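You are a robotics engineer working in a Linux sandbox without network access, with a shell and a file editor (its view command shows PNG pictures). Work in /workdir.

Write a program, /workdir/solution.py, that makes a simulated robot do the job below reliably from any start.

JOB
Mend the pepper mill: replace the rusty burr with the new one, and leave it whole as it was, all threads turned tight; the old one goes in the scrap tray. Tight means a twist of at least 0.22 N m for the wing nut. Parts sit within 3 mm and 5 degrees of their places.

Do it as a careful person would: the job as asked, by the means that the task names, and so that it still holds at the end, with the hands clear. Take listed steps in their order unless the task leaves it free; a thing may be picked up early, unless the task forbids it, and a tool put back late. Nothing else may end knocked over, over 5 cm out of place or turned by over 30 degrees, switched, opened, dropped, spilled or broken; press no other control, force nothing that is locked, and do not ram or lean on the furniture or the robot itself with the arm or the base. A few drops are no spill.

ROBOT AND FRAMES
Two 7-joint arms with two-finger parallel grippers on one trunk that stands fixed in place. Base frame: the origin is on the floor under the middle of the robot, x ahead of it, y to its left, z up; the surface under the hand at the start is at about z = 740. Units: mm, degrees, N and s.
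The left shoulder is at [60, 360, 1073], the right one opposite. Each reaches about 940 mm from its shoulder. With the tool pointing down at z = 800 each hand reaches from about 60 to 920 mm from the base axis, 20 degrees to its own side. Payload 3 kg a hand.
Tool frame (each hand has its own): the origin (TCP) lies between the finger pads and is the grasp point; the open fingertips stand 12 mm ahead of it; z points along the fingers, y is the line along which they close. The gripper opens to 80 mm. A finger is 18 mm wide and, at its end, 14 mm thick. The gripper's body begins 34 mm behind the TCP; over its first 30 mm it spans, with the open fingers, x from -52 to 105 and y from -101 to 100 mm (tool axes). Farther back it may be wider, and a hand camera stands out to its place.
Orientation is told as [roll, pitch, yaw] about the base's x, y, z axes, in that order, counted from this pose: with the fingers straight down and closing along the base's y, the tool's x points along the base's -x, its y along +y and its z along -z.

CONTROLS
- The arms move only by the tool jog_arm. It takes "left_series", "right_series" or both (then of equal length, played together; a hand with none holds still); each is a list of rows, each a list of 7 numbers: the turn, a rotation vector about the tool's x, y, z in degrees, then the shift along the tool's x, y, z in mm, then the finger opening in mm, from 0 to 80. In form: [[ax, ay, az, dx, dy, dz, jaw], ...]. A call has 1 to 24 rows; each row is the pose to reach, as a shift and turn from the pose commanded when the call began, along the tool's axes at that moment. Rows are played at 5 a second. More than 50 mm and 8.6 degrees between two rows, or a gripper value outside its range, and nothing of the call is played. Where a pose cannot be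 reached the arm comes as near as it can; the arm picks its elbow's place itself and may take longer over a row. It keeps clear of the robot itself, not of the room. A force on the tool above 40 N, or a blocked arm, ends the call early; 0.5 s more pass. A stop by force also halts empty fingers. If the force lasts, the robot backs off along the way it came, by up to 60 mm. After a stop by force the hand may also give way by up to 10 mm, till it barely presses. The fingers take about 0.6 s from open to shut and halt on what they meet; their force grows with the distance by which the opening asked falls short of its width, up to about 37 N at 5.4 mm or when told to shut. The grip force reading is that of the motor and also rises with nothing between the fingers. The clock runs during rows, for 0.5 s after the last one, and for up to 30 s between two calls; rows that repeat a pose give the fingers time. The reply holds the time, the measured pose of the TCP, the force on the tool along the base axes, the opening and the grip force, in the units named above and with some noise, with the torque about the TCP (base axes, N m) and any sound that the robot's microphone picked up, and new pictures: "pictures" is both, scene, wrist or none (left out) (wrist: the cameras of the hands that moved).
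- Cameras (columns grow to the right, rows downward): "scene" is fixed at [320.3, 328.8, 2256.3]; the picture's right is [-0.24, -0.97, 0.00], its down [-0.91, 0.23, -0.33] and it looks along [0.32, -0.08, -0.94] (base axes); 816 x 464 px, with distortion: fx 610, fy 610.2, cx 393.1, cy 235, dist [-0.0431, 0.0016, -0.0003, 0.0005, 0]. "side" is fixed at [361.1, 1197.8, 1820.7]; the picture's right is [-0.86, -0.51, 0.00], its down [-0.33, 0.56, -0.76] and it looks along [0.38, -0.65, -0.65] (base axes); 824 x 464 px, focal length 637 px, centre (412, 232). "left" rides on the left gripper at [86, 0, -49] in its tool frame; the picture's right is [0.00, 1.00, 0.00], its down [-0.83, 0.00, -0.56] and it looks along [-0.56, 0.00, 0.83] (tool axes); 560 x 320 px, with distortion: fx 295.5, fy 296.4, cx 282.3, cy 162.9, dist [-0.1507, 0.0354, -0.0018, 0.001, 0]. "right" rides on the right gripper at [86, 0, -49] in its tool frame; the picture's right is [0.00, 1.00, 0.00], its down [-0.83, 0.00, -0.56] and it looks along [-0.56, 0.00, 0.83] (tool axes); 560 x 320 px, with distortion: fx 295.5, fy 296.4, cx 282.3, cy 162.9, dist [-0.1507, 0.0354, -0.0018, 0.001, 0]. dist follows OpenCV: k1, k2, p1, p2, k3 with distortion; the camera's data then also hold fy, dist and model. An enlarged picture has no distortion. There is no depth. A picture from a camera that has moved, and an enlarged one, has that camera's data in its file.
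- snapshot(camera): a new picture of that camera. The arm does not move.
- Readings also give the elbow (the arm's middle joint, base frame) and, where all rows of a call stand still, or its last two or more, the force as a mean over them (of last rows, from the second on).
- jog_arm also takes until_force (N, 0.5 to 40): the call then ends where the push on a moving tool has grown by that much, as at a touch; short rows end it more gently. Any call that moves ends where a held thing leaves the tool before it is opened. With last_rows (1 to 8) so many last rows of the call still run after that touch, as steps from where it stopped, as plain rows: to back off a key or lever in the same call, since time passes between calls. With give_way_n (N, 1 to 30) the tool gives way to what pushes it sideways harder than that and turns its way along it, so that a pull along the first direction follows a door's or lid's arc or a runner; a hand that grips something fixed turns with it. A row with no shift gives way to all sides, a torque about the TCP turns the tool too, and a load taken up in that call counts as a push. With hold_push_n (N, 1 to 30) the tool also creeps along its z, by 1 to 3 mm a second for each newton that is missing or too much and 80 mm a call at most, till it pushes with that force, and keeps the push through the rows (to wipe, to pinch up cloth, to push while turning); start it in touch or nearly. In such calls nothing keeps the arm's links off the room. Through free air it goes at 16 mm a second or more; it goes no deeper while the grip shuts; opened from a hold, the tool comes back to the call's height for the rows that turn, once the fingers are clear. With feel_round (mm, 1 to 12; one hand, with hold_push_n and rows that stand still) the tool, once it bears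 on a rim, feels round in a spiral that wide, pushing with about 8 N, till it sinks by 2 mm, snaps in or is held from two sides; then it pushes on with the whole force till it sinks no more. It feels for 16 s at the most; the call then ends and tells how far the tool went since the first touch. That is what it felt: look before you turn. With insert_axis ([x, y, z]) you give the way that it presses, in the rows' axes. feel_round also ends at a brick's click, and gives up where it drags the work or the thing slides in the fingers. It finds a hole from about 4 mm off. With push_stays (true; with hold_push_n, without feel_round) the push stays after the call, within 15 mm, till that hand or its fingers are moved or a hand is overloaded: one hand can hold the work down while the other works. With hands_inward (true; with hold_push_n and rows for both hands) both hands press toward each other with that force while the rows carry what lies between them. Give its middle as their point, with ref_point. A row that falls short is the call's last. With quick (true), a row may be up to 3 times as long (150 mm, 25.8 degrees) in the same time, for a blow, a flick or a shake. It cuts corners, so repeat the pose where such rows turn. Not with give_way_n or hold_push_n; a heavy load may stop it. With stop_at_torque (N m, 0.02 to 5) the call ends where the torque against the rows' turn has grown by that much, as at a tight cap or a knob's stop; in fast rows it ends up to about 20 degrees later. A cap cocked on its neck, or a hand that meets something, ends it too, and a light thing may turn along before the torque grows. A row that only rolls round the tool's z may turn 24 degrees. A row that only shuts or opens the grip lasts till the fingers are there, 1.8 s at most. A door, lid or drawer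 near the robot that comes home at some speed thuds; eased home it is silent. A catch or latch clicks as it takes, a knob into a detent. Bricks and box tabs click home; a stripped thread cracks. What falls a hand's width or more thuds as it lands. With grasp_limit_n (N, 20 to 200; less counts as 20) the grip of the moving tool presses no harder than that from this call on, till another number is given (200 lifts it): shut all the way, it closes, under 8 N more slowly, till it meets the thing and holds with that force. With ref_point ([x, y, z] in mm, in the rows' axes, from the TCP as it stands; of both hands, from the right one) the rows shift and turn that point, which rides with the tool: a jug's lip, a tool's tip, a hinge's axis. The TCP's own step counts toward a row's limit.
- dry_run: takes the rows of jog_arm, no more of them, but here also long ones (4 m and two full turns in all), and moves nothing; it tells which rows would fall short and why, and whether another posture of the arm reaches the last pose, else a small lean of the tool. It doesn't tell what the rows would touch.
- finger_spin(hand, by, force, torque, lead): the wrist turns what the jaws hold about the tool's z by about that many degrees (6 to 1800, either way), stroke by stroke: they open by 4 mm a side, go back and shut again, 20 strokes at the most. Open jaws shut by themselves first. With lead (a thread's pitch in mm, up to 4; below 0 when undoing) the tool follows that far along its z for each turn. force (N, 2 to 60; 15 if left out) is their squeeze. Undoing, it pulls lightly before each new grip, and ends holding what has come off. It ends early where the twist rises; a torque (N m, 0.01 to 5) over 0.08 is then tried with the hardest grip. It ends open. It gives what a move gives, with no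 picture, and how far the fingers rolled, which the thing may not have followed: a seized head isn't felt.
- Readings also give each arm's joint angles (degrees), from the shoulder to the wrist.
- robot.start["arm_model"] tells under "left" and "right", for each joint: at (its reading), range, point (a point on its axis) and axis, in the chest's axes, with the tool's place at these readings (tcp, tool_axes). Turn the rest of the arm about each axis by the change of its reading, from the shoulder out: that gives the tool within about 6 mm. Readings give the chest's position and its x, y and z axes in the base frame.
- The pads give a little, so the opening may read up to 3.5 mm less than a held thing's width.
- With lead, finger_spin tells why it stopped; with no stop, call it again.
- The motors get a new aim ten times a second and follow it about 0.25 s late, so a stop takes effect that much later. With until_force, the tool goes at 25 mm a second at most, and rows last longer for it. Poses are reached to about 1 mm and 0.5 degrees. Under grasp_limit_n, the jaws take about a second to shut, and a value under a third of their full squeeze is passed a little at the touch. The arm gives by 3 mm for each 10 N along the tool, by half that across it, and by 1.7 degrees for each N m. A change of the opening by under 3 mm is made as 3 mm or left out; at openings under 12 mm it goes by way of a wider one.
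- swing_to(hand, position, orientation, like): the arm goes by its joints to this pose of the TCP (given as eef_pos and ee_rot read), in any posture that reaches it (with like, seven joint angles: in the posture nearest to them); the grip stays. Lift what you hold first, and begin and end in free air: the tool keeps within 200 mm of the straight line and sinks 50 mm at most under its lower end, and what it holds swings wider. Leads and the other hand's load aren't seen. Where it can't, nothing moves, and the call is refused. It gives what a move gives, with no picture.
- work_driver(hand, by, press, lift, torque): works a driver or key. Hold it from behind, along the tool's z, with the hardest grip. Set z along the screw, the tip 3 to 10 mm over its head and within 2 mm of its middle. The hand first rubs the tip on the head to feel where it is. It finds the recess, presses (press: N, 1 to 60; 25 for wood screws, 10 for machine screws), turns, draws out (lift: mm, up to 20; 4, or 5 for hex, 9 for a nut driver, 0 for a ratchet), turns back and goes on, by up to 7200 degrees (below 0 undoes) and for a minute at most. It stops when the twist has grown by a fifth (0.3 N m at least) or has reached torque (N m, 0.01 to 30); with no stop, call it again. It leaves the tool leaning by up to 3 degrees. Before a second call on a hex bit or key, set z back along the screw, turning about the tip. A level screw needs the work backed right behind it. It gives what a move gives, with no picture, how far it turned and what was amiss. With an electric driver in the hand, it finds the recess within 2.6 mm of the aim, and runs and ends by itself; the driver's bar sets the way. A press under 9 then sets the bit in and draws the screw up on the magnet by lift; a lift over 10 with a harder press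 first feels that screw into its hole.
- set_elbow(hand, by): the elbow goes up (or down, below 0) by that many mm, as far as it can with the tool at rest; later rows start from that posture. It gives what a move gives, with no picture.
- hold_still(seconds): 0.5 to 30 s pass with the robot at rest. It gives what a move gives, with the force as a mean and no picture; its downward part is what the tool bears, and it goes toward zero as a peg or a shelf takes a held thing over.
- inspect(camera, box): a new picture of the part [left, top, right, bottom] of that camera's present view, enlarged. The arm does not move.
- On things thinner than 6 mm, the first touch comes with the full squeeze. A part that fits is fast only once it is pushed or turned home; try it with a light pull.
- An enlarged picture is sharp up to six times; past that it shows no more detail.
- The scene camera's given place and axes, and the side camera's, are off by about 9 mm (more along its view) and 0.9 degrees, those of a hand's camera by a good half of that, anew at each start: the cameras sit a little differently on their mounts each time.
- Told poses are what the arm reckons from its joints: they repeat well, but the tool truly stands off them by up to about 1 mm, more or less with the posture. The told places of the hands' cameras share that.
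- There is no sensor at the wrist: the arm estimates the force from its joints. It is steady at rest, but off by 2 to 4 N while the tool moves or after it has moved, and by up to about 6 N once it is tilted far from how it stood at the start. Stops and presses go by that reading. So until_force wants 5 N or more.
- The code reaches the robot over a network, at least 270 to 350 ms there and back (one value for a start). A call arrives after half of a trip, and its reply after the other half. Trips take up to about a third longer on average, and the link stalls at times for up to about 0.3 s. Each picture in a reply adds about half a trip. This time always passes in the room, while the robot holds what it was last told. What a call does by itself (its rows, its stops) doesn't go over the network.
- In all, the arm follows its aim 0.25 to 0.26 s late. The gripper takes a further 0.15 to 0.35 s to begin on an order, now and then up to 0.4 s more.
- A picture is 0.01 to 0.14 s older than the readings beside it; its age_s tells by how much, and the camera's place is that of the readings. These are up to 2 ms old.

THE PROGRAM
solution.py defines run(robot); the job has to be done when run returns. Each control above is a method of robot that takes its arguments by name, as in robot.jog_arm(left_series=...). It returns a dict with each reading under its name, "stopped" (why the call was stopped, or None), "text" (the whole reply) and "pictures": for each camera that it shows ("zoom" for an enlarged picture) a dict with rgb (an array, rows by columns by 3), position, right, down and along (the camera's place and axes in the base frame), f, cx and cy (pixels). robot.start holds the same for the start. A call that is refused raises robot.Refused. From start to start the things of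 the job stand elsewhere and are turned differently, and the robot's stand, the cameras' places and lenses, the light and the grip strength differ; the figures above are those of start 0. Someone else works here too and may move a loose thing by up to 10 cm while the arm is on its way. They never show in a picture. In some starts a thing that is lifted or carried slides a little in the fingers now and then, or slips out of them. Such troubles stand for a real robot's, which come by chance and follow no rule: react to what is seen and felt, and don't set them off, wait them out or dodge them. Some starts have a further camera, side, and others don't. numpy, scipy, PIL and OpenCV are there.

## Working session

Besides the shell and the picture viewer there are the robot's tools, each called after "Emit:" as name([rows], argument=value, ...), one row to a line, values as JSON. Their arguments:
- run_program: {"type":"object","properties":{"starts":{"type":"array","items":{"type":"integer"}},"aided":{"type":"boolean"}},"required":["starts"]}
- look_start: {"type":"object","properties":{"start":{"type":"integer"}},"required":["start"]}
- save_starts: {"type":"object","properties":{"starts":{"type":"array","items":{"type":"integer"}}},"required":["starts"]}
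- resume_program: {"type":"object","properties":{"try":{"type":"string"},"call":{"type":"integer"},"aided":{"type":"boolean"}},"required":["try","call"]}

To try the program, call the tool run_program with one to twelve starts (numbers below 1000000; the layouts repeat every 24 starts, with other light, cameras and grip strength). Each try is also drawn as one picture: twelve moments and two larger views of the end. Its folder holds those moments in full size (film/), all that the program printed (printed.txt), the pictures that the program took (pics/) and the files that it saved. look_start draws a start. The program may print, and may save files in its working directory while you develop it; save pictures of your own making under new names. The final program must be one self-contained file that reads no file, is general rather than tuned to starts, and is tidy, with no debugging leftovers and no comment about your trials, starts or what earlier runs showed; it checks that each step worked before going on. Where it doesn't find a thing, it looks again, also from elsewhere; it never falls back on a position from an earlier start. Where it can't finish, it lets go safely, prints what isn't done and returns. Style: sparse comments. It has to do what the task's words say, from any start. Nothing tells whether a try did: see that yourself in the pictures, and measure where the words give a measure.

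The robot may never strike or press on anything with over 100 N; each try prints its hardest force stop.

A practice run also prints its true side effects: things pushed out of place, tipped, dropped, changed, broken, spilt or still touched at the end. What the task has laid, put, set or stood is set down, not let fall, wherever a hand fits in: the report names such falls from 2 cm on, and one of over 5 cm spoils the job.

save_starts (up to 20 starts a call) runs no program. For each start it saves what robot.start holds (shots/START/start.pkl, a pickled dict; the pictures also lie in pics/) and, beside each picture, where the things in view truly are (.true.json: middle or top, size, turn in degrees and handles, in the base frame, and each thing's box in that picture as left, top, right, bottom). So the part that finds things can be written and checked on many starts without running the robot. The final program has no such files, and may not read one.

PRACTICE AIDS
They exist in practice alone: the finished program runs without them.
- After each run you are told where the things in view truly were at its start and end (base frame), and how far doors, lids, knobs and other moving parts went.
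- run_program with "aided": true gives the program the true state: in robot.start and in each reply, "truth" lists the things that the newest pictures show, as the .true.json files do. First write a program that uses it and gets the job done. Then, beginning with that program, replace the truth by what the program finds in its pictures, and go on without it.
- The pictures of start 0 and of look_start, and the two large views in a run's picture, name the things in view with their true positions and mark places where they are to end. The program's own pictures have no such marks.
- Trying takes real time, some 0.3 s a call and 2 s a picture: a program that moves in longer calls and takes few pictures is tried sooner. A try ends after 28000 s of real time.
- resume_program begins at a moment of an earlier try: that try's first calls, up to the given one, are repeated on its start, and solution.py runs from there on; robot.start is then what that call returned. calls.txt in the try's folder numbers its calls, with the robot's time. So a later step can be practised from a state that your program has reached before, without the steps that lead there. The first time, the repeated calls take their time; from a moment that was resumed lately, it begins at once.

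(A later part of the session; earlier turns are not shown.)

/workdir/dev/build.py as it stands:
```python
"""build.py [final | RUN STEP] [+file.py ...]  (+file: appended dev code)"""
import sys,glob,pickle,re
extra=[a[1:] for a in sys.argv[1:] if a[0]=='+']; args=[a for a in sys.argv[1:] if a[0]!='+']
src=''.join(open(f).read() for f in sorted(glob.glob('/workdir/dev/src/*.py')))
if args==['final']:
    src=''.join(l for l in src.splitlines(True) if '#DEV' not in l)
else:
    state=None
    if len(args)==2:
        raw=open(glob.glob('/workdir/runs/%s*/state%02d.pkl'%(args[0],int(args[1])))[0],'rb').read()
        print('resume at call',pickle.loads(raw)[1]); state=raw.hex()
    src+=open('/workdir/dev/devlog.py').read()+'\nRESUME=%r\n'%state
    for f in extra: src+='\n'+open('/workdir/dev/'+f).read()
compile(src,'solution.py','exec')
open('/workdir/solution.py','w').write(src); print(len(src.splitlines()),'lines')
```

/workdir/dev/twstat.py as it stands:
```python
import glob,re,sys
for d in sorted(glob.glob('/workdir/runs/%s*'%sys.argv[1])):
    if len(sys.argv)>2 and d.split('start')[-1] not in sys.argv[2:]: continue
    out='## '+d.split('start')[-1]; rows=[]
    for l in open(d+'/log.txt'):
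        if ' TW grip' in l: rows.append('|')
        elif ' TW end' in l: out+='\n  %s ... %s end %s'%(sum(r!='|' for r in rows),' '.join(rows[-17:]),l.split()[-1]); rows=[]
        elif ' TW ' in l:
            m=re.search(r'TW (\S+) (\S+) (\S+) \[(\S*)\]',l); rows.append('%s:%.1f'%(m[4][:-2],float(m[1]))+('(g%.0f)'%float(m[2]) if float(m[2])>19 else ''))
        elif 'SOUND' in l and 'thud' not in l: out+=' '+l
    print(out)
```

Emit:
run_program(starts=[13,15,2,7,19,22,5,10], aided=true)

```text
start 13: the program ran to its end; ended at 1253 s after 527 calls; force stops 0; side effects: none; picture: runs/057_start13/film.png
truly, at the start (base frame, mm): burr middle [670.0, 64.0, 813.0], turned -109.0 degrees; green hopper middle [800.0, 120.0, 840.0], turned -90.0 degrees; red bridge middle [800.0, 120.0, 883.0], turned -90.0 degrees; crank middle [833.0, 101.0, 927.0], turned -30.0 degrees; wing nut middle [800.0, 180.0, 892.0], turned -90.0 degrees; wing nut middle [800.0, 60.0, 892.0], turned -90.0 degrees; rusty burr middle [800.0, 120.0, 861.0], turned -90.0 degrees; scrap tray top [820.0, -195.0, 744.0], turned -90.0 degrees
truly, at the end (base frame, mm): burr middle [800.0, 120.0, 861.0], turned -149.0 degrees; green hopper middle [800.0, 120.0, 840.0], turned -99.0 degrees; red bridge middle [801.0, 120.0, 883.0], turned -90.0 degrees; crank middle [834.0, 102.0, 927.0], turned -29.0 degrees; wing nut middle [800.0, 180.0, 893.0], turned 85.0 degrees; wing nut middle [800.0, 60.0, 892.0], turned -101.0 degrees; rusty burr middle [822.0, -196.0, 757.0], turned 90.0 degrees; scrap tray top [820.0, -195.0, 744.0], turned -90.0 degrees
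The mill is mended.

start 15: the program ran to its end; ended at 1199 s after 554 calls; force stops 0; side effects: none; picture: runs/057_start15/film.png
truly, at the start (base frame, mm): burr middle [637.0, 38.0, 813.0], turned -96.0 degrees; green hopper middle [800.0, 120.0, 840.0], turned -90.0 degrees; red bridge middle [800.0, 120.0, 883.0], turned -90.0 degrees; crank middle [833.0, 101.0, 927.0], turned -30.0 degrees; wing nut middle [800.0, 180.0, 892.0], turned -90.0 degrees; wing nut middle [800.0, 60.0, 892.0], turned -90.0 degrees; rusty burr middle [800.0, 120.0, 861.0], turned -90.0 degrees; scrap tray top [820.0, -195.0, 744.0], turned -90.0 degrees; spindle block middle [637.0, 38.0, 750.0], turned -96.0 degrees
truly, at the end (base frame, mm): burr middle [800.0, 120.0, 861.0], turned -89.0 degrees; green hopper middle [801.0, 119.0, 840.0], turned -92.0 degrees; red bridge middle [801.0, 119.0, 883.0], turned -90.0 degrees; crank middle [834.0, 101.0, 927.0], turned -29.0 degrees; wing nut middle [800.0, 180.0, 893.0], turned 85.0 degrees; wing nut middle [800.0, 60.0, 892.0], turned 158.0 degrees; rusty burr middle [820.0, -188.0, 757.0], turned 89.0 degrees; scrap tray top [820.0, -195.0, 744.0], turned -90.0 degrees
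The mill is mended.

start 2: the program ran to its end; ended at 1157 s after 481 calls; force stops 0; side effects: none; picture: runs/057_start2/film.png
truly, at the start (base frame, mm): burr middle [637.0, -27.0, 813.0], turned -95.0 degrees; green hopper middle [800.0, 120.0, 840.0], turned -90.0 degrees; red bridge middle [800.0, 120.0, 883.0], turned -90.0 degrees; crank middle [833.0, 101.0, 927.0], turned -30.0 degrees; wing nut middle [800.0, 180.0, 892.0], turned -90.0 degrees; wing nut middle [800.0, 60.0, 892.0], turned -90.0 degrees; rusty burr middle [800.0, 120.0, 861.0], turned -90.0 degrees; scrap tray top [820.0, -195.0, 744.0], turned -90.0 degrees; spindle block middle [637.0, -27.0, 750.0], turned -95.0 degrees
truly, at the end (base frame, mm): burr middle [801.0, 119.0, 861.0], turned -89.0 degrees; green hopper middle [801.0, 120.0, 840.0], turned -97.0 degrees; red bridge middle [801.0, 120.0, 883.0], turned -90.0 degrees; crank middle [834.0, 101.0, 927.0], turned -29.0 degrees; wing nut middle [800.0, 180.0, 893.0], turned 84.0 degrees; wing nut middle [800.0, 60.0, 892.0], turned -103.0 degrees; rusty burr middle [818.0, -206.0, 757.0], turned 94.0 degrees; scrap tray top [820.0, -195.0, 744.0], turned -90.0 degrees
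The mill is mended.

start 7: the program ran to its end; ended at 1296 s after 594 calls; force stops 0; side effects: none; picture: runs/057_start7/film.png
truly, at the start (base frame, mm): burr middle [661.0, -56.0, 813.0], turned -67.0 degrees; green hopper middle [800.0, 120.0, 840.0], turned -90.0 degrees; red bridge middle [800.0, 120.0, 883.0], turned -90.0 degrees; crank middle [833.0, 101.0, 927.0], turned -30.0 degrees; wing nut middle [800.0, 180.0, 892.0], turned -90.0 degrees; wing nut middle [800.0, 60.0, 892.0], turned -90.0 degrees; rusty burr middle [800.0, 120.0, 861.0], turned -90.0 degrees; scrap tray top [820.0, -195.0, 744.0], turned -90.0 degrees; spindle block middle [661.0, -56.0, 750.0], turned -67.0 degrees; scrap tray middle [820.0, -195.0, 754.0], turned -90.0 degrees
truly, at the end (base frame, mm): burr middle [800.0, 120.0, 861.0], turned -89.0 degrees; green hopper middle [801.0, 120.0, 840.0], turned -96.0 degrees; red bridge middle [801.0, 119.0, 883.0], turned -90.0 degrees; crank middle [834.0, 101.0, 927.0], turned -29.0 degrees; wing nut middle [800.0, 180.0, 893.0], turned 85.0 degrees; wing nut middle [800.0, 60.0, 892.0], turned 151.0 degrees; rusty burr middle [821.0, -196.0, 756.0], turned 94.0 degrees; scrap tray top [820.0, -195.0, 744.0], turned -90.0 degrees
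The mill is mended.

start 19: the program ran to its end; ended at 1264 s after 581 calls; force stops 0; side effects: none; picture: runs/057_start19/film.png
truly, at the start (base frame, mm): burr middle [642.0, -38.0, 813.0], turned -126.0 degrees; green hopper middle [800.0, 120.0, 840.0], turned -90.0 degrees; red bridge middle [800.0, 120.0, 883.0], turned -90.0 degrees; crank middle [833.0, 101.0, 927.0], turned -30.0 degrees; wing nut middle [800.0, 180.0, 892.0], turned -90.0 degrees; wing nut middle [800.0, 60.0, 892.0], turned -90.0 degrees; rusty burr middle [800.0, 120.0, 861.0], turned -90.0 degrees; scrap tray top [820.0, -195.0, 744.0], turned -90.0 degrees; spindle block middle [642.0, -38.0, 750.0], turned -126.0 degrees; scrap tray middle [820.0, -195.0, 754.0], turned -90.0 degrees
truly, at the end (base frame, mm): burr middle [800.0, 120.0, 861.0], turned -148.0 degrees; green hopper middle [801.0, 120.0, 840.0], turned -96.0 degrees; red bridge middle [801.0, 119.0, 883.0], turned -90.0 degrees; crank middle [834.0, 101.0, 927.0], turned -28.0 degrees; wing nut middle [800.0, 180.0, 893.0], turned 46.0 degrees; wing nut middle [800.0, 60.0, 892.0], turned -167.0 degrees; rusty burr middle [820.0, -194.0, 757.0], turned 91.0 degrees; scrap tray top [820.0, -195.0, 744.0], turned -90.0 degrees
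The mill is mended.

start 22: the program ran to its end; ended at 1475 s after 612 calls; force stops 0; side effects: none; picture: runs/057_start22/film.png
truly, at the start (base frame, mm): burr middle [636.0, -21.0, 813.0], turned -88.0 degrees; green hopper middle [800.0, 120.0, 840.0], turned -90.0 degrees; red bridge middle [800.0, 120.0, 883.0], turned -90.0 degrees; crank middle [833.0, 101.0, 927.0], turned -30.0 degrees; wing nut middle [800.0, 180.0, 892.0], turned -90.0 degrees; wing nut middle [800.0, 60.0, 892.0], turned -90.0 degrees; rusty burr middle [800.0, 120.0, 861.0], turned -90.0 degrees; scrap tray top [820.0, -195.0, 744.0], turned -90.0 degrees
truly, at the end (base frame, mm): burr middle [801.0, 119.0, 861.0], turned -87.0 degrees; green hopper middle [800.0, 120.0, 840.0], turned -76.0 degrees; red bridge middle [801.0, 120.0, 883.0], turned -90.0 degrees; crank middle [835.0, 102.0, 927.0], turned -28.0 degrees; wing nut middle [800.0, 180.0, 893.0], turned 63.0 degrees; wing nut middle [800.0, 60.0, 892.0], turned -101.0 degrees; rusty burr middle [819.0, -194.0, 757.0], turned 91.0 degrees; scrap tray top [820.0, -195.0, 744.0], turned -90.0 degrees
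The mill is mended.

start 5: the program ran to its end; ended at 1303 s after 535 calls; force stops 0; side effects: none; picture: runs/057_start5/film.png
truly, at the start (base frame, mm): burr middle [751.0, -54.0, 813.0], turned -115.0 degrees; green hopper middle [800.0, 120.0, 840.0], turned -90.0 degrees; red bridge middle [800.0, 120.0, 883.0], turned -90.0 degrees; crank middle [833.0, 101.0, 927.0], turned -30.0 degrees; wing nut middle [800.0, 180.0, 892.0], turned -90.0 degrees; wing nut middle [800.0, 60.0, 892.0], turned -90.0 degrees; rusty burr middle [800.0, 120.0, 861.0], turned -90.0 degrees; scrap tray top [820.0, -195.0, 744.0], turned -90.0 degrees; spindle block middle [751.0, -54.0, 750.0], turned -115.0 degrees
truly, at the end (base frame, mm): burr middle [800.0, 120.0, 861.0], turned -147.0 degrees; green hopper middle [800.0, 120.0, 840.0], turned -100.0 degrees; red bridge middle [801.0, 120.0, 883.0], turned -90.0 degrees; crank middle [835.0, 102.0, 927.0], turned -27.0 degrees; wing nut middle [800.0, 180.0, 893.0], turned 87.0 degrees; wing nut middle [800.0, 60.0, 892.0], turned -103.0 degrees; rusty burr middle [818.0, -201.0, 757.0], turned 92.0 degrees; scrap tray top [820.0, -195.0, 744.0], turned -90.0 degrees
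The mill is mended.

start 10: the program ran to its end; ended at 1270 s after 536 calls; force stops 0; side effects: none; picture: runs/057_start10/film.png
truly, at the start (base frame, mm): burr middle [643.0, -37.0, 813.0], turned -74.0 degrees; green hopper middle [800.0, 120.0, 840.0], turned -90.0 degrees; red bridge middle [800.0, 120.0, 883.0], turned -90.0 degrees; crank middle [833.0, 101.0, 927.0], turned -30.0 degrees; wing nut middle [800.0, 180.0, 892.0], turned -90.0 degrees; wing nut middle [800.0, 60.0, 892.0], turned -90.0 degrees; rusty burr middle [800.0, 120.0, 861.0], turned -90.0 degrees; scrap tray top [820.0, -195.0, 744.0], turned -90.0 degrees
truly, at the end (base frame, mm): burr middle [800.0, 120.0, 861.0], turned -90.0 degrees; green hopper middle [800.0, 120.0, 840.0], turned -102.0 degrees; red bridge middle [801.0, 120.0, 883.0], turned -90.0 degrees; crank middle [834.0, 101.0, 927.0], turned -30.0 degrees; wing nut middle [800.0, 180.0, 893.0], turned 84.0 degrees; wing nut middle [800.0, 60.0, 892.0], turned -107.0 degrees; rusty burr middle [818.0, -197.0, 757.0], turned 92.0 degrees; scrap tray top [820.0, -195.0, 744.0], turned -90.0 degrees
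The mill is mended.
```

```bash
cd /workdir && for s in 13 15 2 7 19 22 5 10; do echo "== $s"; grep -h "gauge\|INJECT slide\|insert new burr\|SLIPPED\|BLOCKED" runs/057_start$s/log.txt | cut -c1-140; done; python dev/twstat.py 057 | tail -30
```

```text
== 13
 209  547.1 INJECT slide 8.00
 216  560.9 gauge 0.21
 222  571.4 insert new burr 0.10 [0. 0. 0.] 0
 466 1126.2 SLIPPED crank [667.4 551.3 809.5 | -0.1 -0.1 28.1]
== 15
 213  535.8 INJECT slide 22.00
 220  549.1 gauge 21.08
 226  558.7 insert new burr 0.20 [0. 0. 0.] 0
== 2
 222  553.9 INJECT slide 17.00
 229  568.4 gauge 17.48
 235  578.4 insert new burr -0.10 [0. 0. 0.] 0
== 7
 234  583.7 INJECT slide 17.00
 241  598.5 gauge 16.04
 247  609.1 insert new burr -0.10 [0. 0. 0.] 0
== 19
 217  552.8 INJECT slide 8.00
 224  568.8 gauge 0.60
 230  579.0 insert new burr 0.20 [0. 0. 0.] 0
== 22
 134  374.0 SLIPPED wing nut [668.5 332.7 843.4 | -0.1 -0.1 24.0]
 220  575.3 INJECT slide 13.00
 227  590.2 gauge 1.99
 234  600.9 insert new burr 14.80 [0. 0. 0.] 0
 240  611.2 insert new burr 0.40 [1.2 0.6 0. ] 0
 280  709.8 SLIPPED hopper [780.7 387.4 810.0 | 0.1 -0.1 -72.3]
 338  847.7 SLIPPED bridge [737.5 163.2 922.2 | 0.0 0.0 -90.5]
== 5
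  43  113.5 SLIPPED crank [682.8 502.4 828.8 | -0.1 -0.1 21.4]
 216  563.2 INJECT slide 17.00
 224  580.1 gauge 18.60
 230  590.0 insert new burr 0.00 [0. 0. 0.] 0
== 10
 212  532.9 INJECT slide 17.00
 219  549.0 gauge -1.80
 226  559.1 insert new burr 11.62 [0. 0. 0.] 0
 231  566.8 insert new burr -2.68 [1.2 0.6 0. ] 0
 250  604.1 SLIPPED hopper [780.9 304.6 767.0 | -0.0 0.0 -75.6]
 408  976.6 SLIPPED wing nut [688.0 381.1 852.6 | 0.6 -0.1 40.5]
## 10
  4 ... | | | | -107:1.1 -107:1.3 -107:1.6(g20) -107:1.9(g23) end 29.2
  5 ... | | | 84:0.9 84:1.1 83:1.4(g20) 83:1.7(g22) 83:2.1(g24) end 29.6
## 13
  4 ... | | | | -101:1.0 -101:1.6 -101:1.7(g20) -101:2.2(g22) end 39.2
  18 ... 125:0.4 121:0.6 | 117:0.5 113:0.5 109:0.7 105:0.5 102:0.7 97:0.7 93:0.5 90:0.8 86:0.6 85:1.4 84:1.6 84:1.7(g20) 84:2.1(g22) 84:2.5(g24) end 38.7
## 15
  6 ... | | | | 161:0.7 158:0.8 157:1.5 157:1.9 157:2.0(g19) 157:2.2(g21) end 44.9
  50 ... 128:1.2 124:1.1 | 120:0.9 116:1.0 112:0.9 108:1.1 104:1.0 100:1.1 97:1.1 93:1.1 89:1.1 85:1.2 85:1.7 85:1.8(g19) 85:2.0(g21) 85:2.6(g24) end 45.4
## 19
  5 ... | | | | -168:1.3 -168:1.4 -168:1.6(g20) -168:1.8(g22) -168:2.2(g25) end 32.0
  49 ... 94:0.7 90:0.7 86:0.5 82:0.6 78:0.5 74:0.6 70:0.8 67:0.9 63:0.9 59:0.8 55:0.9 52:0.9 48:1.0 46:1.2 46:1.3(g20) 46:1.8(g22) 46:2.0(g24) end 31.9
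## 2
  4 ... | | | | -104:1.1 -104:1.3 -104:1.5(g20) -104:1.8(g23) end 32.1
  4 ... | | | 83:1.4 83:1.5(g19) 83:1.7(g21) 83:2.0(g24) end 32.1
## 22
  4 ... | | | | -101:1.3 -102:1.5 -102:1.7(g21) -102:1.9(g23) end 31.9
  4 ... | | | 62:1.3 62:1.4(g20) 62:1.9(g22) 62:1.8(g24) end 32.2
## 5
  4 ... | | | | -104:1.0 -104:1.8 -104:1.8 -104:2.2(g21) end 40.0
  8 ... | | | 102:1.0 98:0.8 94:0.8 90:0.6 87:1.0 86:1.6 86:1.9 86:2.3(g21) end 39.7
## 7
  7 ... | | | | 158:0.7 154:0.8 151:0.8 150:1.1 150:1.2 150:1.5(g21) 150:1.9(g23) end 33.2
  41 ... 131:1.1 127:0.9 | 123:1.0 119:1.1 115:1.1 112:1.1 108:1.2 105:1.2 101:1.1 98:1.2 94:1.1 90:1.2(g19) 87:1.2(g19) 85:1.4(g20) 85:1.8(g22) 85:2.2(g25) end 33.1
```

```bash
cd /workdir && cp -r dev/src dev/src_v10 && python dev/build.py final && python dev/lint.py; wc -l solution.py; sed -n 1,620p solution.py
```

```text
1722 lines
undefined set()
long []
1722 solution.py
"""Replace the rusty burr of a pepper mill with the new one and put the mill together again."""
from contextlib import suppress
from itertools import chain, cycle, product

import cv2
import numpy as np
from scipy.spatial import ConvexHull
from scipy.spatial.transform import Rotation
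from scipy.special import expit

DOWN = np.diag([-1.0, 1.0, -1.0])
UP = np.array([0.0, 0.0, 1.0])
TABLE = 740.0
ALOFT = TABLE + 250


class Trouble(Exception):
    """A step did not work."""


# ---------------------------------------------------------------- frames

def frame(at=(0, 0, 0), yaw=0.0, pitch=0.0, roll=0.0):
    pose = np.eye(4)
    pose[:3, :3] = Rotation.from_euler("xyz", [roll, pitch, yaw], degrees=True).as_matrix()
    pose[:3, 3] = at
    return pose


def tool_at(at, yaw, pitch=0.0, roll=0.0):
    pose = frame(at, yaw, pitch, roll)
    pose[:3, :3] = pose[:3, :3] @ DOWN
    return pose


def nudge(step):
    """The pose of a shift (mm) and a rotation vector (degrees)."""
    pose = np.eye(4)
    pose[:3, :3] = Rotation.from_rotvec(step[3:], degrees=True).as_matrix()
    pose[:3, 3] = step[:3]
    return pose


def inverse(pose):
    back = np.eye(4)
    back[:3, :3] = pose[:3, :3].T
    back[:3, 3] = -pose[:3, :3].T @ pose[:3, 3]
    return back


def apply(pose, points):
    return np.asarray(points, float) @ pose[:3, :3].T + pose[:3, 3]


def raised(pose, by):
    return frame((0, 0, by)) @ pose


def backed(tool, by=35.0):
    return tool @ frame(-by * UP)


def points_down(tool):
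    return abs(tool[2, 1]) < 0.55 and tool[2, 2] < -0.45


def yaw_of(pose):
    return np.degrees(np.arctan2(pose[1, 0], pose[0, 0]))


def tilt_of(pose):
    return np.degrees(np.arccos(np.clip(pose[2, 2], -1, 1)))


def heading(vector):
    return np.degrees(np.arctan2(vector[1], vector[0]))


def unit(angle):
    return np.array([np.cos(np.radians(angle)), np.sin(np.radians(angle)), 0.0])


def nearest(angle, to, period=360.0):
    return to + (angle - to + period / 2) % period - period / 2


def apart(a, b):
    return float(np.hypot(a[0] - b[0], a[1] - b[1]))


# ---------------------------------------------------------------- shapes

class Solid:
    """A convex piece of a part, in the part's frame."""

    def __init__(self, colour, points):
        hull = ConvexHull(points)
        self.colour, self.volume = colour, hull.volume
        self.points = hull.points[hull.vertices]
        self.planes = np.unique(hull.equations.round(5), axis=0)

    def distance(self, points):
        return (points @ self.planes[:, :3].T + self.planes[:, 3]).max(axis=1)

    def met_at(self, eye, ends):
        """Where the rays from the eye enter the solid (1 at their ends), or infinity."""
        rate = (ends - eye) @ self.planes[:, :3].T
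        with np.errstate(divide="ignore", invalid="ignore"):
            t = -(self.planes[:, :3] @ eye + self.planes[:, 3]) / rate
        enter = np.where(rate < 0, t, -np.inf).max(axis=1)
        leave = np.where(rate >= 0, t, np.inf).min(axis=1)
        return np.where((enter < leave) & (leave > 0), enter, np.inf)


def turned(colour, profile, x=0.0, sides=36):
    a = (np.arange(sides) + 0.5) * 2 * np.pi / sides
    return Solid(colour, [(x + r * c, r * s, z) for z, r in profile for c, s in zip(np.cos(a), np.sin(a))])


def slab(colour, xs, ys, zs):
    return Solid(colour, [(x, y, z) for x in xs for y in ys for z in zs])


def plate(colour, outline, half):
    return Solid(colour, [(x, y, z) for x, z in outline for y in (-half, half)])


def burr_solids(colour):
    return [turned(colour, [(0, 2), (2.7, 4), (15, 4)]), turned(colour, [(15, 19), (17, 19), (41, 9.8)]),
            turned(colour, [(40, 6), (118, 6)]), turned(colour, [(118, 5.4), (136, 5.4)], sides=12)]


def fingers(gap):
    return [Solid(None, [(x, side * (gap / 2 + y), z) for z, half, back in ((12, 8, 14), (5, 9.5, 16), (-34, 10, 28))
                         for x in (-half, half) for y in (0.3, back)]) for side in (-1, 1)]


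WING = [(6, 1), (15.8, 7.2), (18.4, 17.2), (16.2, 20.6), (11.1, 20.6), (7.1, 12)]
NUT = [turned("brass", [(0, 9), (11.1, 7.8)]), plate("brass", WING, 1.7),
       plate("brass", [(-x, z) for x, z in WING], 1.7)]
CRANK = [turned("black", [(0, 11.5), (13.8, 11.5)]), slab("black", (0, 81.5), (-6.8, 6.8), (0, 5)),
         turned("rust", [(10, 8), (15.6, 12.5), (29.6, 12.5), (32.6, 10.7)], x=74),
         turned("black", [(5, 6.5), (10, 6.5)], x=74, sides=12)]
BRIDGE = [slab("red", (-74, 74), (-11.8, 11.8), (0, 9.9)), turned("red", [(9.9, 11.9), (22, 11.9)])]
HOPPER = [turned("green", [(0, 28), (30.3, 28)]), turned("green", [(30.3, 28), (50.2, 46), (63.8, 46)], sides=48)]
BLOCK = [slab("wood", (-32, 32), (-32, 32), (0, 20))]
TRAY = [Solid("grey", [(sx * (77 + r * np.cos(a)), sy * (47.5 + r * np.sin(a)), z) for z, r in ((0, 11), (27.6, 12.5))
                       for sx in (-1, 1) for sy in (-1, 1) for a in np.linspace(0, np.pi / 2, 5)])]
TRAY_WALLS = [slab("grey", (-88, 88), (-58, 58), (0, 4)),
              *[slab("grey", (side * 86, side * 90), (-60, 60), (0, 28)) for side in (-1, 1)],
              *[slab("grey", (-90, 90), (side * 56, side * 60), (0, 28)) for side in (-1, 1)]]
BASE = [slab("rust", (-98, 98), (-70, 70), (0, 11)), slab("labelled", (-80, 80), (-58, 58), (11, 52)),
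        slab("black", (-80, 80), (-60, 60), (52, 68)), turned("black", [(68, 33.8), (74, 33.8)]),
        *[turned(colour, profile, x=x, sides=12) for x in (-60, 60)
          for colour, profile in (("black", [(68, 6), (132, 6)]), ("steel", [(132, 4), (156, 4)]))]]


def moved(solids, pose):
    return [Solid(solid.colour, apply(pose, solid.points)) for solid in solids]


def corners_of(solids):
    return np.concatenate([solid.points for solid in solids])


def middle_of(solids):
    return (corners_of(solids).min(axis=0) + corners_of(solids).max(axis=0)) / 2


def lowest(solids, pose):
    return apply(pose, corners_of(solids))[:, 2].min()


def length_of(solids):
    return np.ptp(corners_of(solids), axis=0).max()


TOP = moved(BRIDGE, frame(132 * UP)) + moved(HOPPER, frame(68 * UP))
STOCK = BLOCK + moved(burr_solids(None), frame(5 * UP))


def lattice(xs, ys, zs, step=9.0):
    axes = [np.linspace(a, b, int(np.ceil((b - a) / step)) + 1) for a, b in (xs, ys, zs)]
    return np.stack(np.meshgrid(*axes), axis=-1).reshape(-1, 3)


def box_points(solids, step):
    corners = corners_of(solids)
    return lattice(*zip(corners.min(axis=0), corners.max(axis=0)), step)


def filling(solids):
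    points = box_points(solids, 2.0)
    return points[np.any([solid.distance(points) < 0.5 for solid in solids], axis=0)]


HAND = np.concatenate([lattice((-20, 20), (-101, 101), (-100, -34)), lattice((-52, -20), (-25, 25), (-100, -45)),
                       lattice((20, 70), (-10, 10), (-90, -60)), lattice((68, 103), (-22, 22), (-90, -53)),
                       lattice((-45, 45), (-45, 45), (-210, -100), 12.0)])


def finger_points(gap):
    finger = np.concatenate([lattice((-9, 9), (0, 14), (0, 12), 5.0), lattice((-9, 9), (0, 22), (-34, 0), 7.0)])
    finger = finger + (0, gap / 2, 0)
    return np.concatenate([finger, finger * (1, -1, 1)])


def hand_points(gap):
    return np.concatenate([finger_points(gap), HAND])


def sag(tool, gap):
    """The height over the table that the tool's origin needs at its attitude."""
    return max(-(finger_points(gap) @ tool[2, :3]).min(), 3 - (HAND @ tool[2, :3]).min())


def clearance(points, obstacles):
    """The least distance from the points to the obstacles, counted up to 30 mm."""
    least = 30.0
    for solids, pose in obstacles:
        local = apply(inverse(pose), points)
        for solid in solids:
            low, high = solid.points.min(axis=0) - 30, solid.points.max(axis=0) + 30
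            near = local[np.all((local > low) & (local < high), axis=1)]
            if len(near):
                least = min(least, solid.distance(near).min())
    return least


# ---------------------------------------------------------------- pictures

CONTRASTS = {
    "brass": ("black", "red", "green", "grey", "rust", "steel"),
    "red": ("black", "green", "grey", "wood", "steel"),
    "green": ("black", "red", "grey", "wood", "rust", "steel", "labelled"),
    "rust": ("black", "green", "grey"),
    "black": ("red", "wood"),
    "steel": ("black", "wood"),
}


def likeness(rgb, table, loose=False):
    """How much the pixels look like each colour (0 to 1), judged against the table's colour."""
    tone = np.log((rgb * (table.mean() / table) + 12) / (table.mean() + 12))
    warm, yellow, light = tone[..., 0] - tone[..., 1], tone[..., 1] - tone[..., 2], tone.max(axis=-1)
    reddish, warmth = (0.12, 0.2) if loose else (0.55, 0.35)
    neutral = expit((0.12 - np.abs(warm)) / 0.04)
    dull = expit((-light - 0.24) / 0.04) * expit((0.08 - yellow) / 0.03)
    return {
        "red": expit((warm - yellow - reddish) / 0.06) * expit((warm - warmth) / 0.05),
        "green": expit((-warm - 0.17) / 0.04) * expit((yellow + 0.08) / 0.05),
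        "brass": (expit((yellow - 0.3) / 0.06) * expit((yellow - np.minimum(warm + 0.1, 0.5)) / 0.05)
                  * expit(warm / 0.03)),
        "wood": expit((yellow - 0.17) / 0.04) * expit((0.33 - warm) / 0.04) * expit((warm - 0.05) / 0.03),
        "rust": expit((warm - 0.3) / 0.05) * expit((yellow - 0.05) / 0.06) * expit((warm - yellow + 0.1) / 0.06),
        "black": expit((-light - 0.85) / 0.12) * expit((0.25 - np.abs(warm)) / 0.06),
        "grey": np.maximum(expit((-yellow - 0.09) / 0.025), expit((-light - 0.55) / 0.08)) * neutral,
        "steel": np.maximum(expit((-yellow - 0.08) / 0.02), dull) * neutral * expit((light + 0.8) / 0.06),
        "table": expit((0.13 - np.hypot(warm, yellow)) / 0.02) * expit((light + 0.6) / 0.08),
    }


class View:
    """A picture with its camera; `fix` is the camera's pose relative to the told one."""

    def __init__(self, picture, fix, tint=None):
        self.rgb = np.asarray(picture["rgb"], np.float32)
        self.told = np.eye(4)
        axes = np.array([picture["right"], picture["down"], picture["along"]], float).T
        self.told[:3, :3] = Rotation.from_matrix(axes).as_matrix()
        self.told[:3, 3] = picture["position"]
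        self.pose = self.told @ fix
        self.focal = np.array([picture["f"], picture.get("fy", picture["f"])], float)
        self.centre = np.array([picture["cx"], picture["cy"]], float)
        self.dist = np.array(picture.get("dist", np.zeros(5)), float)
        self.size = np.array(self.rgb.shape[1::-1])
        self.fingers = []
        pixels = self.rgb[::4, ::4].reshape(-1, 3)
        pale = pixels[pixels.min(axis=1) > max(0.68 * pixels.max(axis=1).mean(), 40)]
        level = np.median(pale if len(pale) > 200 else pixels, axis=0) + 1
        self.table = (level if tint is None else tint * level.mean()).astype(np.float32)
        self.tint = self.table / self.table.mean()

    def distort(self, flat):
        k1, k2, p1, p2, k3 = self.dist
        x, y = flat[..., 0], flat[..., 1]
        r2 = x * x + y * y
        gain = 1 + r2 * (k1 + r2 * (k2 + r2 * k3))
        bent = np.stack([x * gain + 2 * p1 * x * y + p2 * (r2 + 2 * x * x),
                         y * gain + 2 * p2 * x * y + p1 * (r2 + 2 * y * y)], axis=-1)
        return bent * self.focal + self.centre

    def project(self, points, pose=None):
        local = apply(inverse(self.pose if pose is None else pose), points)
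        return self.distort(local[..., :2] / np.maximum(local[..., 2:], 1.0))

    def shows(self, pixels, margin=0):
        return np.all((pixels >= margin) & (pixels <= self.size - 1 - margin), axis=-1)

    def rays(self, pixels):
        """The lines of sight of pixels, in the base frame, one unit deep."""
        flat = (np.asarray(pixels, float) - self.centre) / self.focal
        for _ in range(6):
            flat = flat + (pixels - self.distort(flat)) / self.focal
        return flat @ self.pose[:3, :2].T + self.pose[:3, 2]

    def point(self, pixel, z):
        """The point at height z that a pixel shows."""
        ray = self.rays(pixel)
        return self.pose[:3, 3] + ray * (z - self.pose[2, 3]) / min(ray[2], -1e-3)

    def depth(self, point):
        return max((point - self.pose[:3, 3]) @ self.pose[:3, 2], 1.0)

    def scale(self, point):
        """Pixels per millimetre at a point."""
        return self.focal[0] / self.depth(point)

    def sample(self, pixels):
        pixels = np.ascontiguousarray(pixels, np.float32)
        return cv2.remap(self.rgb, pixels[..., 0], pixels[..., 1], cv2.INTER_LINEAR, borderMode=cv2.BORDER_REPLICATE)


def outline(view, solids, pose, others=(), spacing=3.0):
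    """Points on the visible outline of each colour: in the part's frame, with picture normals."""
    to_camera = inverse(view.pose) @ pose
    points, normals, owners = [], [], []
    for index, solid in enumerate(solids):
        local = apply(to_camera, solid.points)
        ahead = local[:, 2] > 5
        if solid.colour is None or ahead.sum() < 3:
            continue
        flat = local[ahead, :2] / local[ahead, 2:]
        ring = cv2.convexHull((flat * view.focal).astype(np.float32), returnPoints=False).ravel()
        ring = np.append(ring, ring[0])
        sides = np.diff(flat[ring], axis=0)
        run = np.append(0, np.cumsum(np.linalg.norm(sides, axis=1))) * view.focal[0]
        at = np.arange(spacing / 2, run[-1], max(spacing, run[-1] / 400))
        side = np.searchsorted(run, at) - 1
        share = ((at - run[side]) / np.diff(run)[side])[:, None]
        corners, depth = solid.points[ahead][ring], local[ahead, 2:][ring]
        near, far = (1 - share) / depth[side], share / depth[side + 1]
        points.append((corners[side] * near + corners[side + 1] * far) / (near + far))
        normals.append(np.stack([sides[side, 1], -sides[side, 0]], axis=1))
        owners.append(np.full(len(at), index))
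    if not points:
        return np.zeros((0, 3)), np.zeros((0, 2)), np.zeros(0, object)
    points, normals, owners = np.concatenate(points), np.concatenate(normals), np.concatenate(owners)
    normals /= np.linalg.norm(normals, axis=1, keepdims=True)
    colours = np.array([solid.colour for solid in solids], object)[owners]

    local = apply(to_camera, points)
    flat = local[:, :2] / local[:, 2:]
    pixels = view.distort(flat)
    along = view.distort(flat + 1e-3 * np.stack([-normals[:, 1], normals[:, 0]], axis=1)) - pixels
    keep = view.shows(pixels, 4) & (np.abs(flat).max(axis=1) < 1.5)
    beside = local + np.pad(normals, ((0, 0), (0, 1))) * local[:, 2:] * 2.0 / view.focal[0]
    for group, place in [(solids, pose), *others, *view.fingers]:
        back = inverse(place) @ view.pose
        for index, solid in enumerate(group):
            test = keep & (owners != index) if group is solids and place is pose else keep.copy()
            met = solid.met_at(back[:3, 3], apply(back, beside[test]))
            blends = (colours[test] == solid.colour) | (solid.colour is None)
            keep[test] = met >= np.where(blends, np.inf, 0.995)
    normals = np.stack([along[:, 1], -along[:, 0]], axis=1) / np.linalg.norm(along, axis=1, keepdims=True)
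    return points[keep], normals[keep], colours[keep]


def edges(view, pixels, normals, colours, reach):
    """Along each normal, the offset (pixels) at which the colour ends, and whether it does."""
    steps = np.arange(-np.ceil(reach) - 3.5, np.ceil(reach) + 3.6, 0.5)
    line = pixels[:, None] + normals[:, None] * steps[None, :, None]
    across = np.stack([-normals[:, 1], normals[:, 0]], axis=1)[:, None]
    strip = sum(view.sample(line + k * across) for k in (-0.8, 0, 0.8)) / 3
    like = likeness(strip, view.table, loose=True)
    # Steel mirrors its surroundings, so only its contrast with the background tells where it ends.
    contrast = np.log((strip + 20) / (strip[:, -4:].mean(axis=1, keepdims=True) + 20))
    like["steel"] = expit((np.linalg.norm(contrast, axis=2) + 2 * np.ptp(contrast, axis=2) - 0.3) / 0.07)
    member = np.zeros(strip.shape[:2], np.float32)
    for colour in set(colours):
        member[colours == colour] = like[colour][colours == colour]
    smooth = cv2.GaussianBlur(128 * (strip / 128) ** 2, (7, 1), 1.3)
    slope = np.linalg.norm(np.gradient(smooth, axis=1), axis=2)
    mean = cv2.blur(member, (5, 1))
    fall = np.clip(np.roll(mean, 4, axis=1) - np.roll(mean, -4, axis=1), 0, 1)
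    peak = (slope >= np.roll(slope, 1, axis=1)) & (slope >= np.roll(slope, -1, axis=1))
    worth = peak * fall * np.sqrt(slope) * (np.abs(steps) <= reach) * np.exp(-0.5 * (steps / reach) ** 2)
    best, row = np.clip(worth.argmax(axis=1), 1, len(steps) - 2), np.arange(len(pixels))
    a, b, c = (slope[row, best + k] for k in (-1, 0, 1))
    offset = steps[best] + 0.25 * (a - c) / np.minimum(a - 2 * b + c, -1e-6)
    found = (worth[row, best] > 0) & (fall[row, best] > 0.3) & (b > 0.4)
    return np.where(found, offset, 0.0), found


def fit(solids, pose, views, slack, reach=6.0, pivot=None, others=(), camera_slack=(0,) * 6):
    """Fit a part's outline to the views. `slack` is the doubt in its pose (mm, degrees) in the
    pivot's frame, `reach` how far (mm) to search. Returns the pose and the share of the outline found."""
    pivot = pose if pivot is None else pivot
    doubt = np.array([*slack, *camera_slack], float)
    free = np.flatnonzero(doubt)
    cameras, within = [view.pose for view in views], inverse(pivot) @ pose
    state, share = np.zeros(12), 0.0

    def placed(x):
        return pivot @ nudge(x[:6]) @ within

    def offsets(x, marks):
        part, fix = placed(x), nudge(x[6:])
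        return np.concatenate([((view.project(apply(part, points), camera @ fix) - goals) * normals).sum(axis=1)
                               for view, camera, points, normals, goals in marks])

    for narrow in (1.0, 0.7, 0.4, 0.2, 0.1, 0.0):
        part, marks, total, widths = placed(state), [], 0, []
        for view, camera in zip(views, cameras):
            points, normals, colours = outline(view, solids, part, others)
            if len(points):
                pixels = view.project(apply(part, points))
                width = float(np.clip(narrow * reach * view.scale(apply(part, points.mean(axis=0))), 3.0, 60.0))
                offset, found = edges(view, pixels, normals, colours, width)
                goals = pixels + normals * offset[:, None]
                marks.append((view, camera, points[found], normals[found], goals[found]))
                widths.append(np.full(found.sum(), width))
                total += len(points)
        if sum(map(len, widths)) < 12:
            return pose, 0.0
        tolerance = 0.25 * np.concatenate(widths)
        for _ in range(3):
            miss = offsets(state, marks)
            weight = 0.25 / (1 + (miss / tolerance) ** 2) / np.maximum(tolerance / 3, 1) ** 2
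            rates = np.stack([(offsets(state + 0.01 * np.eye(12)[k], marks) - miss) / 0.01 for k in free], axis=1)
            stiffness = rates.T @ (rates * weight[:, None]) + np.diag(doubt[free] ** -2.0)
            state[free] -= np.linalg.solve(stiffness, rates.T @ (weight * miss) + state[free] / doubt[free] ** 2)
        for view, camera in zip(views, cameras):
            view.pose = camera @ nudge(state[6:])
        share = np.sum(np.abs(offsets(state, marks)) < 1.5) / total
    return placed(state), share


def calibrate(solids, pose, views, slack):
    """Fit a thing together with the mounting of the camera that took the views, from coarse to fine."""
    for reach in (35, 20, 10):
        pose, share = fit(solids, pose, views, slack, reach, camera_slack=(5, 5, 5, 0.6, 0.6, 0.6))
    return pose, share


def silhouette(view, solids, pose, corner, shape):
    mask = np.zeros(shape, np.uint8)
    for solid in solids:
        if apply(inverse(view.pose) @ pose, solid.points)[:, 2].min() > 5:
            pixels = np.clip(view.project(apply(pose, solid.points)) - corner, -2000, 2000)
            cv2.fillConvexPoly(mask, cv2.convexHull(np.round(pixels * 16).astype(np.int32)), 1, cv2.LINE_8, 4)
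    return mask


def backdrop(view, known):
    """For each pixel, the depth and the colour of the nearest known thing."""
    depth, colours = np.full(view.rgb.shape[:2], np.inf), np.full(view.rgb.shape[:2], "table", object)
    for solids, pose in [*known, *view.fingers]:
        back, eye = inverse(pose), view.pose[:3, 3]
        for solid in solids:
            rows, columns = np.nonzero(silhouette(view, [solid], pose, (0, 0), depth.shape))
            met = solid.met_at(apply(back, eye), apply(back, eye + view.rays(np.stack([columns, rows], axis=1))))
            nearer = met < depth[rows, columns]
            depth[rows[nearer], columns[nearer]], colours[rows[nearer], columns[nearer]] = met[nearer], solid.colour
    return depth, colours


def colour_mask(view, solids, known=(), clear_from=np.inf):
    """Where the picture has a part's colours, and where it could show them. Known things hide the part,
    unless they lie beyond the depth `clear_from` and its colour stands out against theirs."""
    rgb = cv2.GaussianBlur(view.rgb, (0, 0), 0.7)
    bare = likeness(rgb, view.table)["table"].astype(np.float32)
    shade = (cv2.blur(bare * rgb.mean(axis=2) / view.table.mean(), (81, 81)) + 0.02) / (cv2.blur(bare, (81, 81)) + 0.02)
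    like = likeness(rgb / shade[..., None], view.table)
    # Paper and shadows are as grey as steel, but not as mottled.
    tone = np.log(view.rgb.mean(axis=2) + 20)
    mottled = cv2.blur(tone * tone, (7, 7)) - cv2.blur(tone, (7, 7)) ** 2 > 0.005
    like["steel"] = cv2.morphologyEx(like["steel"] * mottled, cv2.MORPH_OPEN, np.ones((3, 3), np.uint8))
    depth, behind = backdrop(view, known)
    mask, visible = np.zeros(depth.shape, bool), np.ones(depth.shape, bool)
    for colour in {solid.colour for solid in solids}:
        stands_out = np.any([behind == other for other in ("table", *CONTRASTS.get(colour, ()))], axis=0)
        shown = cv2.erode((stands_out & (depth >= clear_from)).astype(np.uint8), np.ones((5, 5), np.uint8)) > 0
        mask |= shown & (like[colour] > 0.5)
        visible &= shown
    return mask, visible | mask


def overlap(view, solids, pose, mask, visible):
    """How well a part's silhouette covers the mask about it (0 to 1)."""
    pixels = view.project(apply(pose, corners_of(solids)))
    pad = 4 + 0.15 * np.ptp(pixels, axis=0).max()
    low = np.clip(pixels.min(axis=0) - pad, 0, view.size).astype(int)
    high = np.clip(pixels.max(axis=0) + pad, 0, view.size).astype(int)
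    if np.any(high <= low):
        return 0.0
    window = np.s_[low[1]:high[1], low[0]:high[0]]
    drawn = (silhouette(view, solids, pose, low, mask[window].shape) > 0) & visible[window]
    return (drawn & mask[window]).sum() / max((drawn | mask[window]).sum(), 1)


def blobs(mask):
    """The pixels (column, row) of each patch of a mask."""
    joined = cv2.morphologyEx(mask.astype(np.uint8), cv2.MORPH_CLOSE, np.ones((5, 5), np.uint8))
    count, labels, stats, _ = cv2.connectedComponentsWithStats(joined)
    return [np.argwhere(labels == k)[:, ::-1] for k in range(1, count) if stats[k, 4] >= 12]


def in_front(spot):
    return 420 < spot[0] < 1050 and abs(spot[1]) < 740


def sightings(view, solids, known=()):
    """Poses upright on the table that explain the patches of a thing's colours, as (overlap, pose), the best first."""
    mask, visible = colour_mask(view, solids, known)
    corners = corners_of(solids)
    middle, length = middle_of(solids), length_of(solids)
    found = []
    for pixels in blobs(mask):
        aim = view.point((pixels.min(axis=0) + pixels.max(axis=0)) / 2, TABLE + middle[2])
        if in_front(aim) and 0.25 < np.ptp(pixels, axis=0).max() / view.scale(aim) / length < 2.2:
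            poses = []
            for yaw in range(0, 180, 15):
                pose = frame(aim, yaw) @ frame(-middle)
                drawn = view.project(apply(pose, corners))
                pose[:3, 3] += aim - view.point((drawn.min(axis=0) + drawn.max(axis=0)) / 2, aim[2])
                poses.append((overlap(view, solids, pose, mask, visible), pose))
            found.append(max(poses, key=lambda entry: entry[0]))
    return sorted(found, key=lambda entry: -entry[0])


def patches(view, solids, known):
    """Spots at which the picture may show a part, however it lies, as (promise, spot)."""
    depth, found, length = backdrop(view, known)[0], [], length_of(solids)
    for pixels in blobs(colour_mask(view, solids, known, 0)[0]):
        centre = pixels.mean(axis=0)
        ground = min(view.depth(view.point(centre, TABLE)), np.median(depth[pixels[:, 1], pixels[:, 0]]))
        spot = view.pose[:3, 3] + view.rays(centre) * (ground - 0.15 * length)
        pose = frame(spot, heading(view.pose[:3, 0]), roll=60) @ frame(-middle_of(solids))
        area = len(pixels) / max(silhouette(view, solids, pose, (0, 0), depth.shape).sum(), 1)
        if in_front(spot) and 0.15 < area < 3 and np.ptp(pixels, axis=0).max() < 2 * length * view.scale(spot):
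            found.append((min(area, 1 / area), spot))
    return found


def rough_poses(solids, windows, spot, step):
    """Each attitude of a part, at the place near a spot where the masks of all views agree with it best."""
    cells = spot + step * (np.moveaxis(np.indices((53, 53, 53)), 0, -1) - 26)
    votes = (cells[..., 2] > TABLE).astype(np.float32)
    for view, low, mask, visible in windows:
        weight = cv2.GaussianBlur(np.where(visible, mask, 0.3), (0, 0), 0.4 * step * view.scale(spot))
        pixels = (view.project(cells) - low).astype(np.float32).reshape(53, -1, 2)
        votes *= 0.1 + cv2.remap(weight, pixels, None, cv2.INTER_LINEAR).reshape(votes.shape)
    middle = middle_of(solids)
    body = np.concatenate([np.random.default_rng(0).choice(filling([solid]), 32 // len(solids)) for solid in solids])
    for attitude in product(range(0, 360, 20), (-60, -30, 0, 30, 60), range(0, 360, 45)):
        turn = frame((0, 0, 0), *attitude) @ frame(-middle)
        shifts = np.clip(np.round(apply(turn, body) / step).astype(int) + 12, 0, 24)
        total = sum(votes[i:i + 29, j:j + 29, k:k + 29] for i, j, k in shifts)
        yield frame(cells[12:41, 12:41, 12:41].reshape(-1, 3)[total.argmax()]) @ turn


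def varied(guesses, count):
    """The best of some (worth, pose) pairs, no two of the same attitude."""
    kept = []
    for worth, pose in sorted(guesses, key=lambda entry: -entry[0]):
        if len(kept) < count and all(np.sum(pose[:3, :3] * other[:3, :3]) < 2.9 for _, other in kept):
            kept.append((worth, pose))
    return kept


def locate(solids, views, known, spot, hints=()):
    """The pose of any attitude near a spot that best explains the views, with its overlap and its share of outline.
    Hinted poses count for a little more, and poses that rest on nothing for less."""
    middle, length = middle_of(solids), length_of(solids)
    windows, radius = [], 0.7 * length + 25
    for view in views:
        mask, visible = colour_mask(view, solids, known, view.depth(spot) - 0.4 * length)
        centre, half = view.project(spot), 1.3 * radius * view.scale(spot)
        low, high = (np.clip(centre + side * half, 0, view.size).astype(int) for side in (-1, 1))
        window = np.s_[low[1]:high[1], low[0]:high[0]]
        if mask[window].size:
            windows.append((view, low, mask[window], visible[window]))

    def rated(pose):
        pose = raised(pose, max(TABLE - lowest(solids, pose), 0))
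        shared, covered = 0, 1
        for view, low, mask, visible in windows:
            drawn = (silhouette(view, solids, pose, low, mask.shape) > 0) & visible
            shared, covered = shared + np.count_nonzero(drawn & mask), covered + np.count_nonzero(drawn | mask)
        return shared / covered, pose

    def stirred(entry, by):
        step = nudge(by * steps * chance.normal(size=6) * (chance.random(6) < 0.45))
        return max(entry, rated(entry[1] @ frame(middle) @ step @ frame(-middle)), key=lambda trial: trial[0])

    chance, body = np.random.default_rng(0), filling(solids)
    levers = [np.linalg.norm(np.cross(body - middle, axis), axis=1).max() for axis in np.eye(3)]
    steps = 0.08 * length * np.append(np.ones(3), np.degrees(1 / np.array(levers)))
    guesses = [rated(pose) for pose in rough_poses(solids, windows, spot, radius / 16)]
    for keep, by in ((40, 1.0), (16, 0.5), (6, 0.25)):
        guesses = varied(guesses, keep)
        for _ in range(800 // keep):
            guesses = [stirred(entry, by * chance.random()) for entry in guesses]
    results, hinted = [], sorted(map(rated, hints), key=lambda entry: -entry[0])[:3]
    for index, (_, pose) in enumerate(hinted + guesses):
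        for reach in (6, 3):
            pose, share = fit(solids, pose, views, (4, 4, 4, 10, 10, 10), reach, frame(apply(pose, middle)), known)
        afloat = min(lowest(solids, pose) - TABLE, max(clearance(apply(pose, body), known), 0))
        cover, share = rated(pose)[0], share / (1 + (afloat / 10) ** 2)
        results.append((cover + 0.5 * share + 0.1 * (index < len(hinted)), pose, cover, share))
    return max(results, key=lambda result: result[0])[1:]

# ---------------------------------------------------------------- arms

class Slipped(Trouble):
    """The held part is no longer in the fingers."""


class Blocked(Trouble):
```

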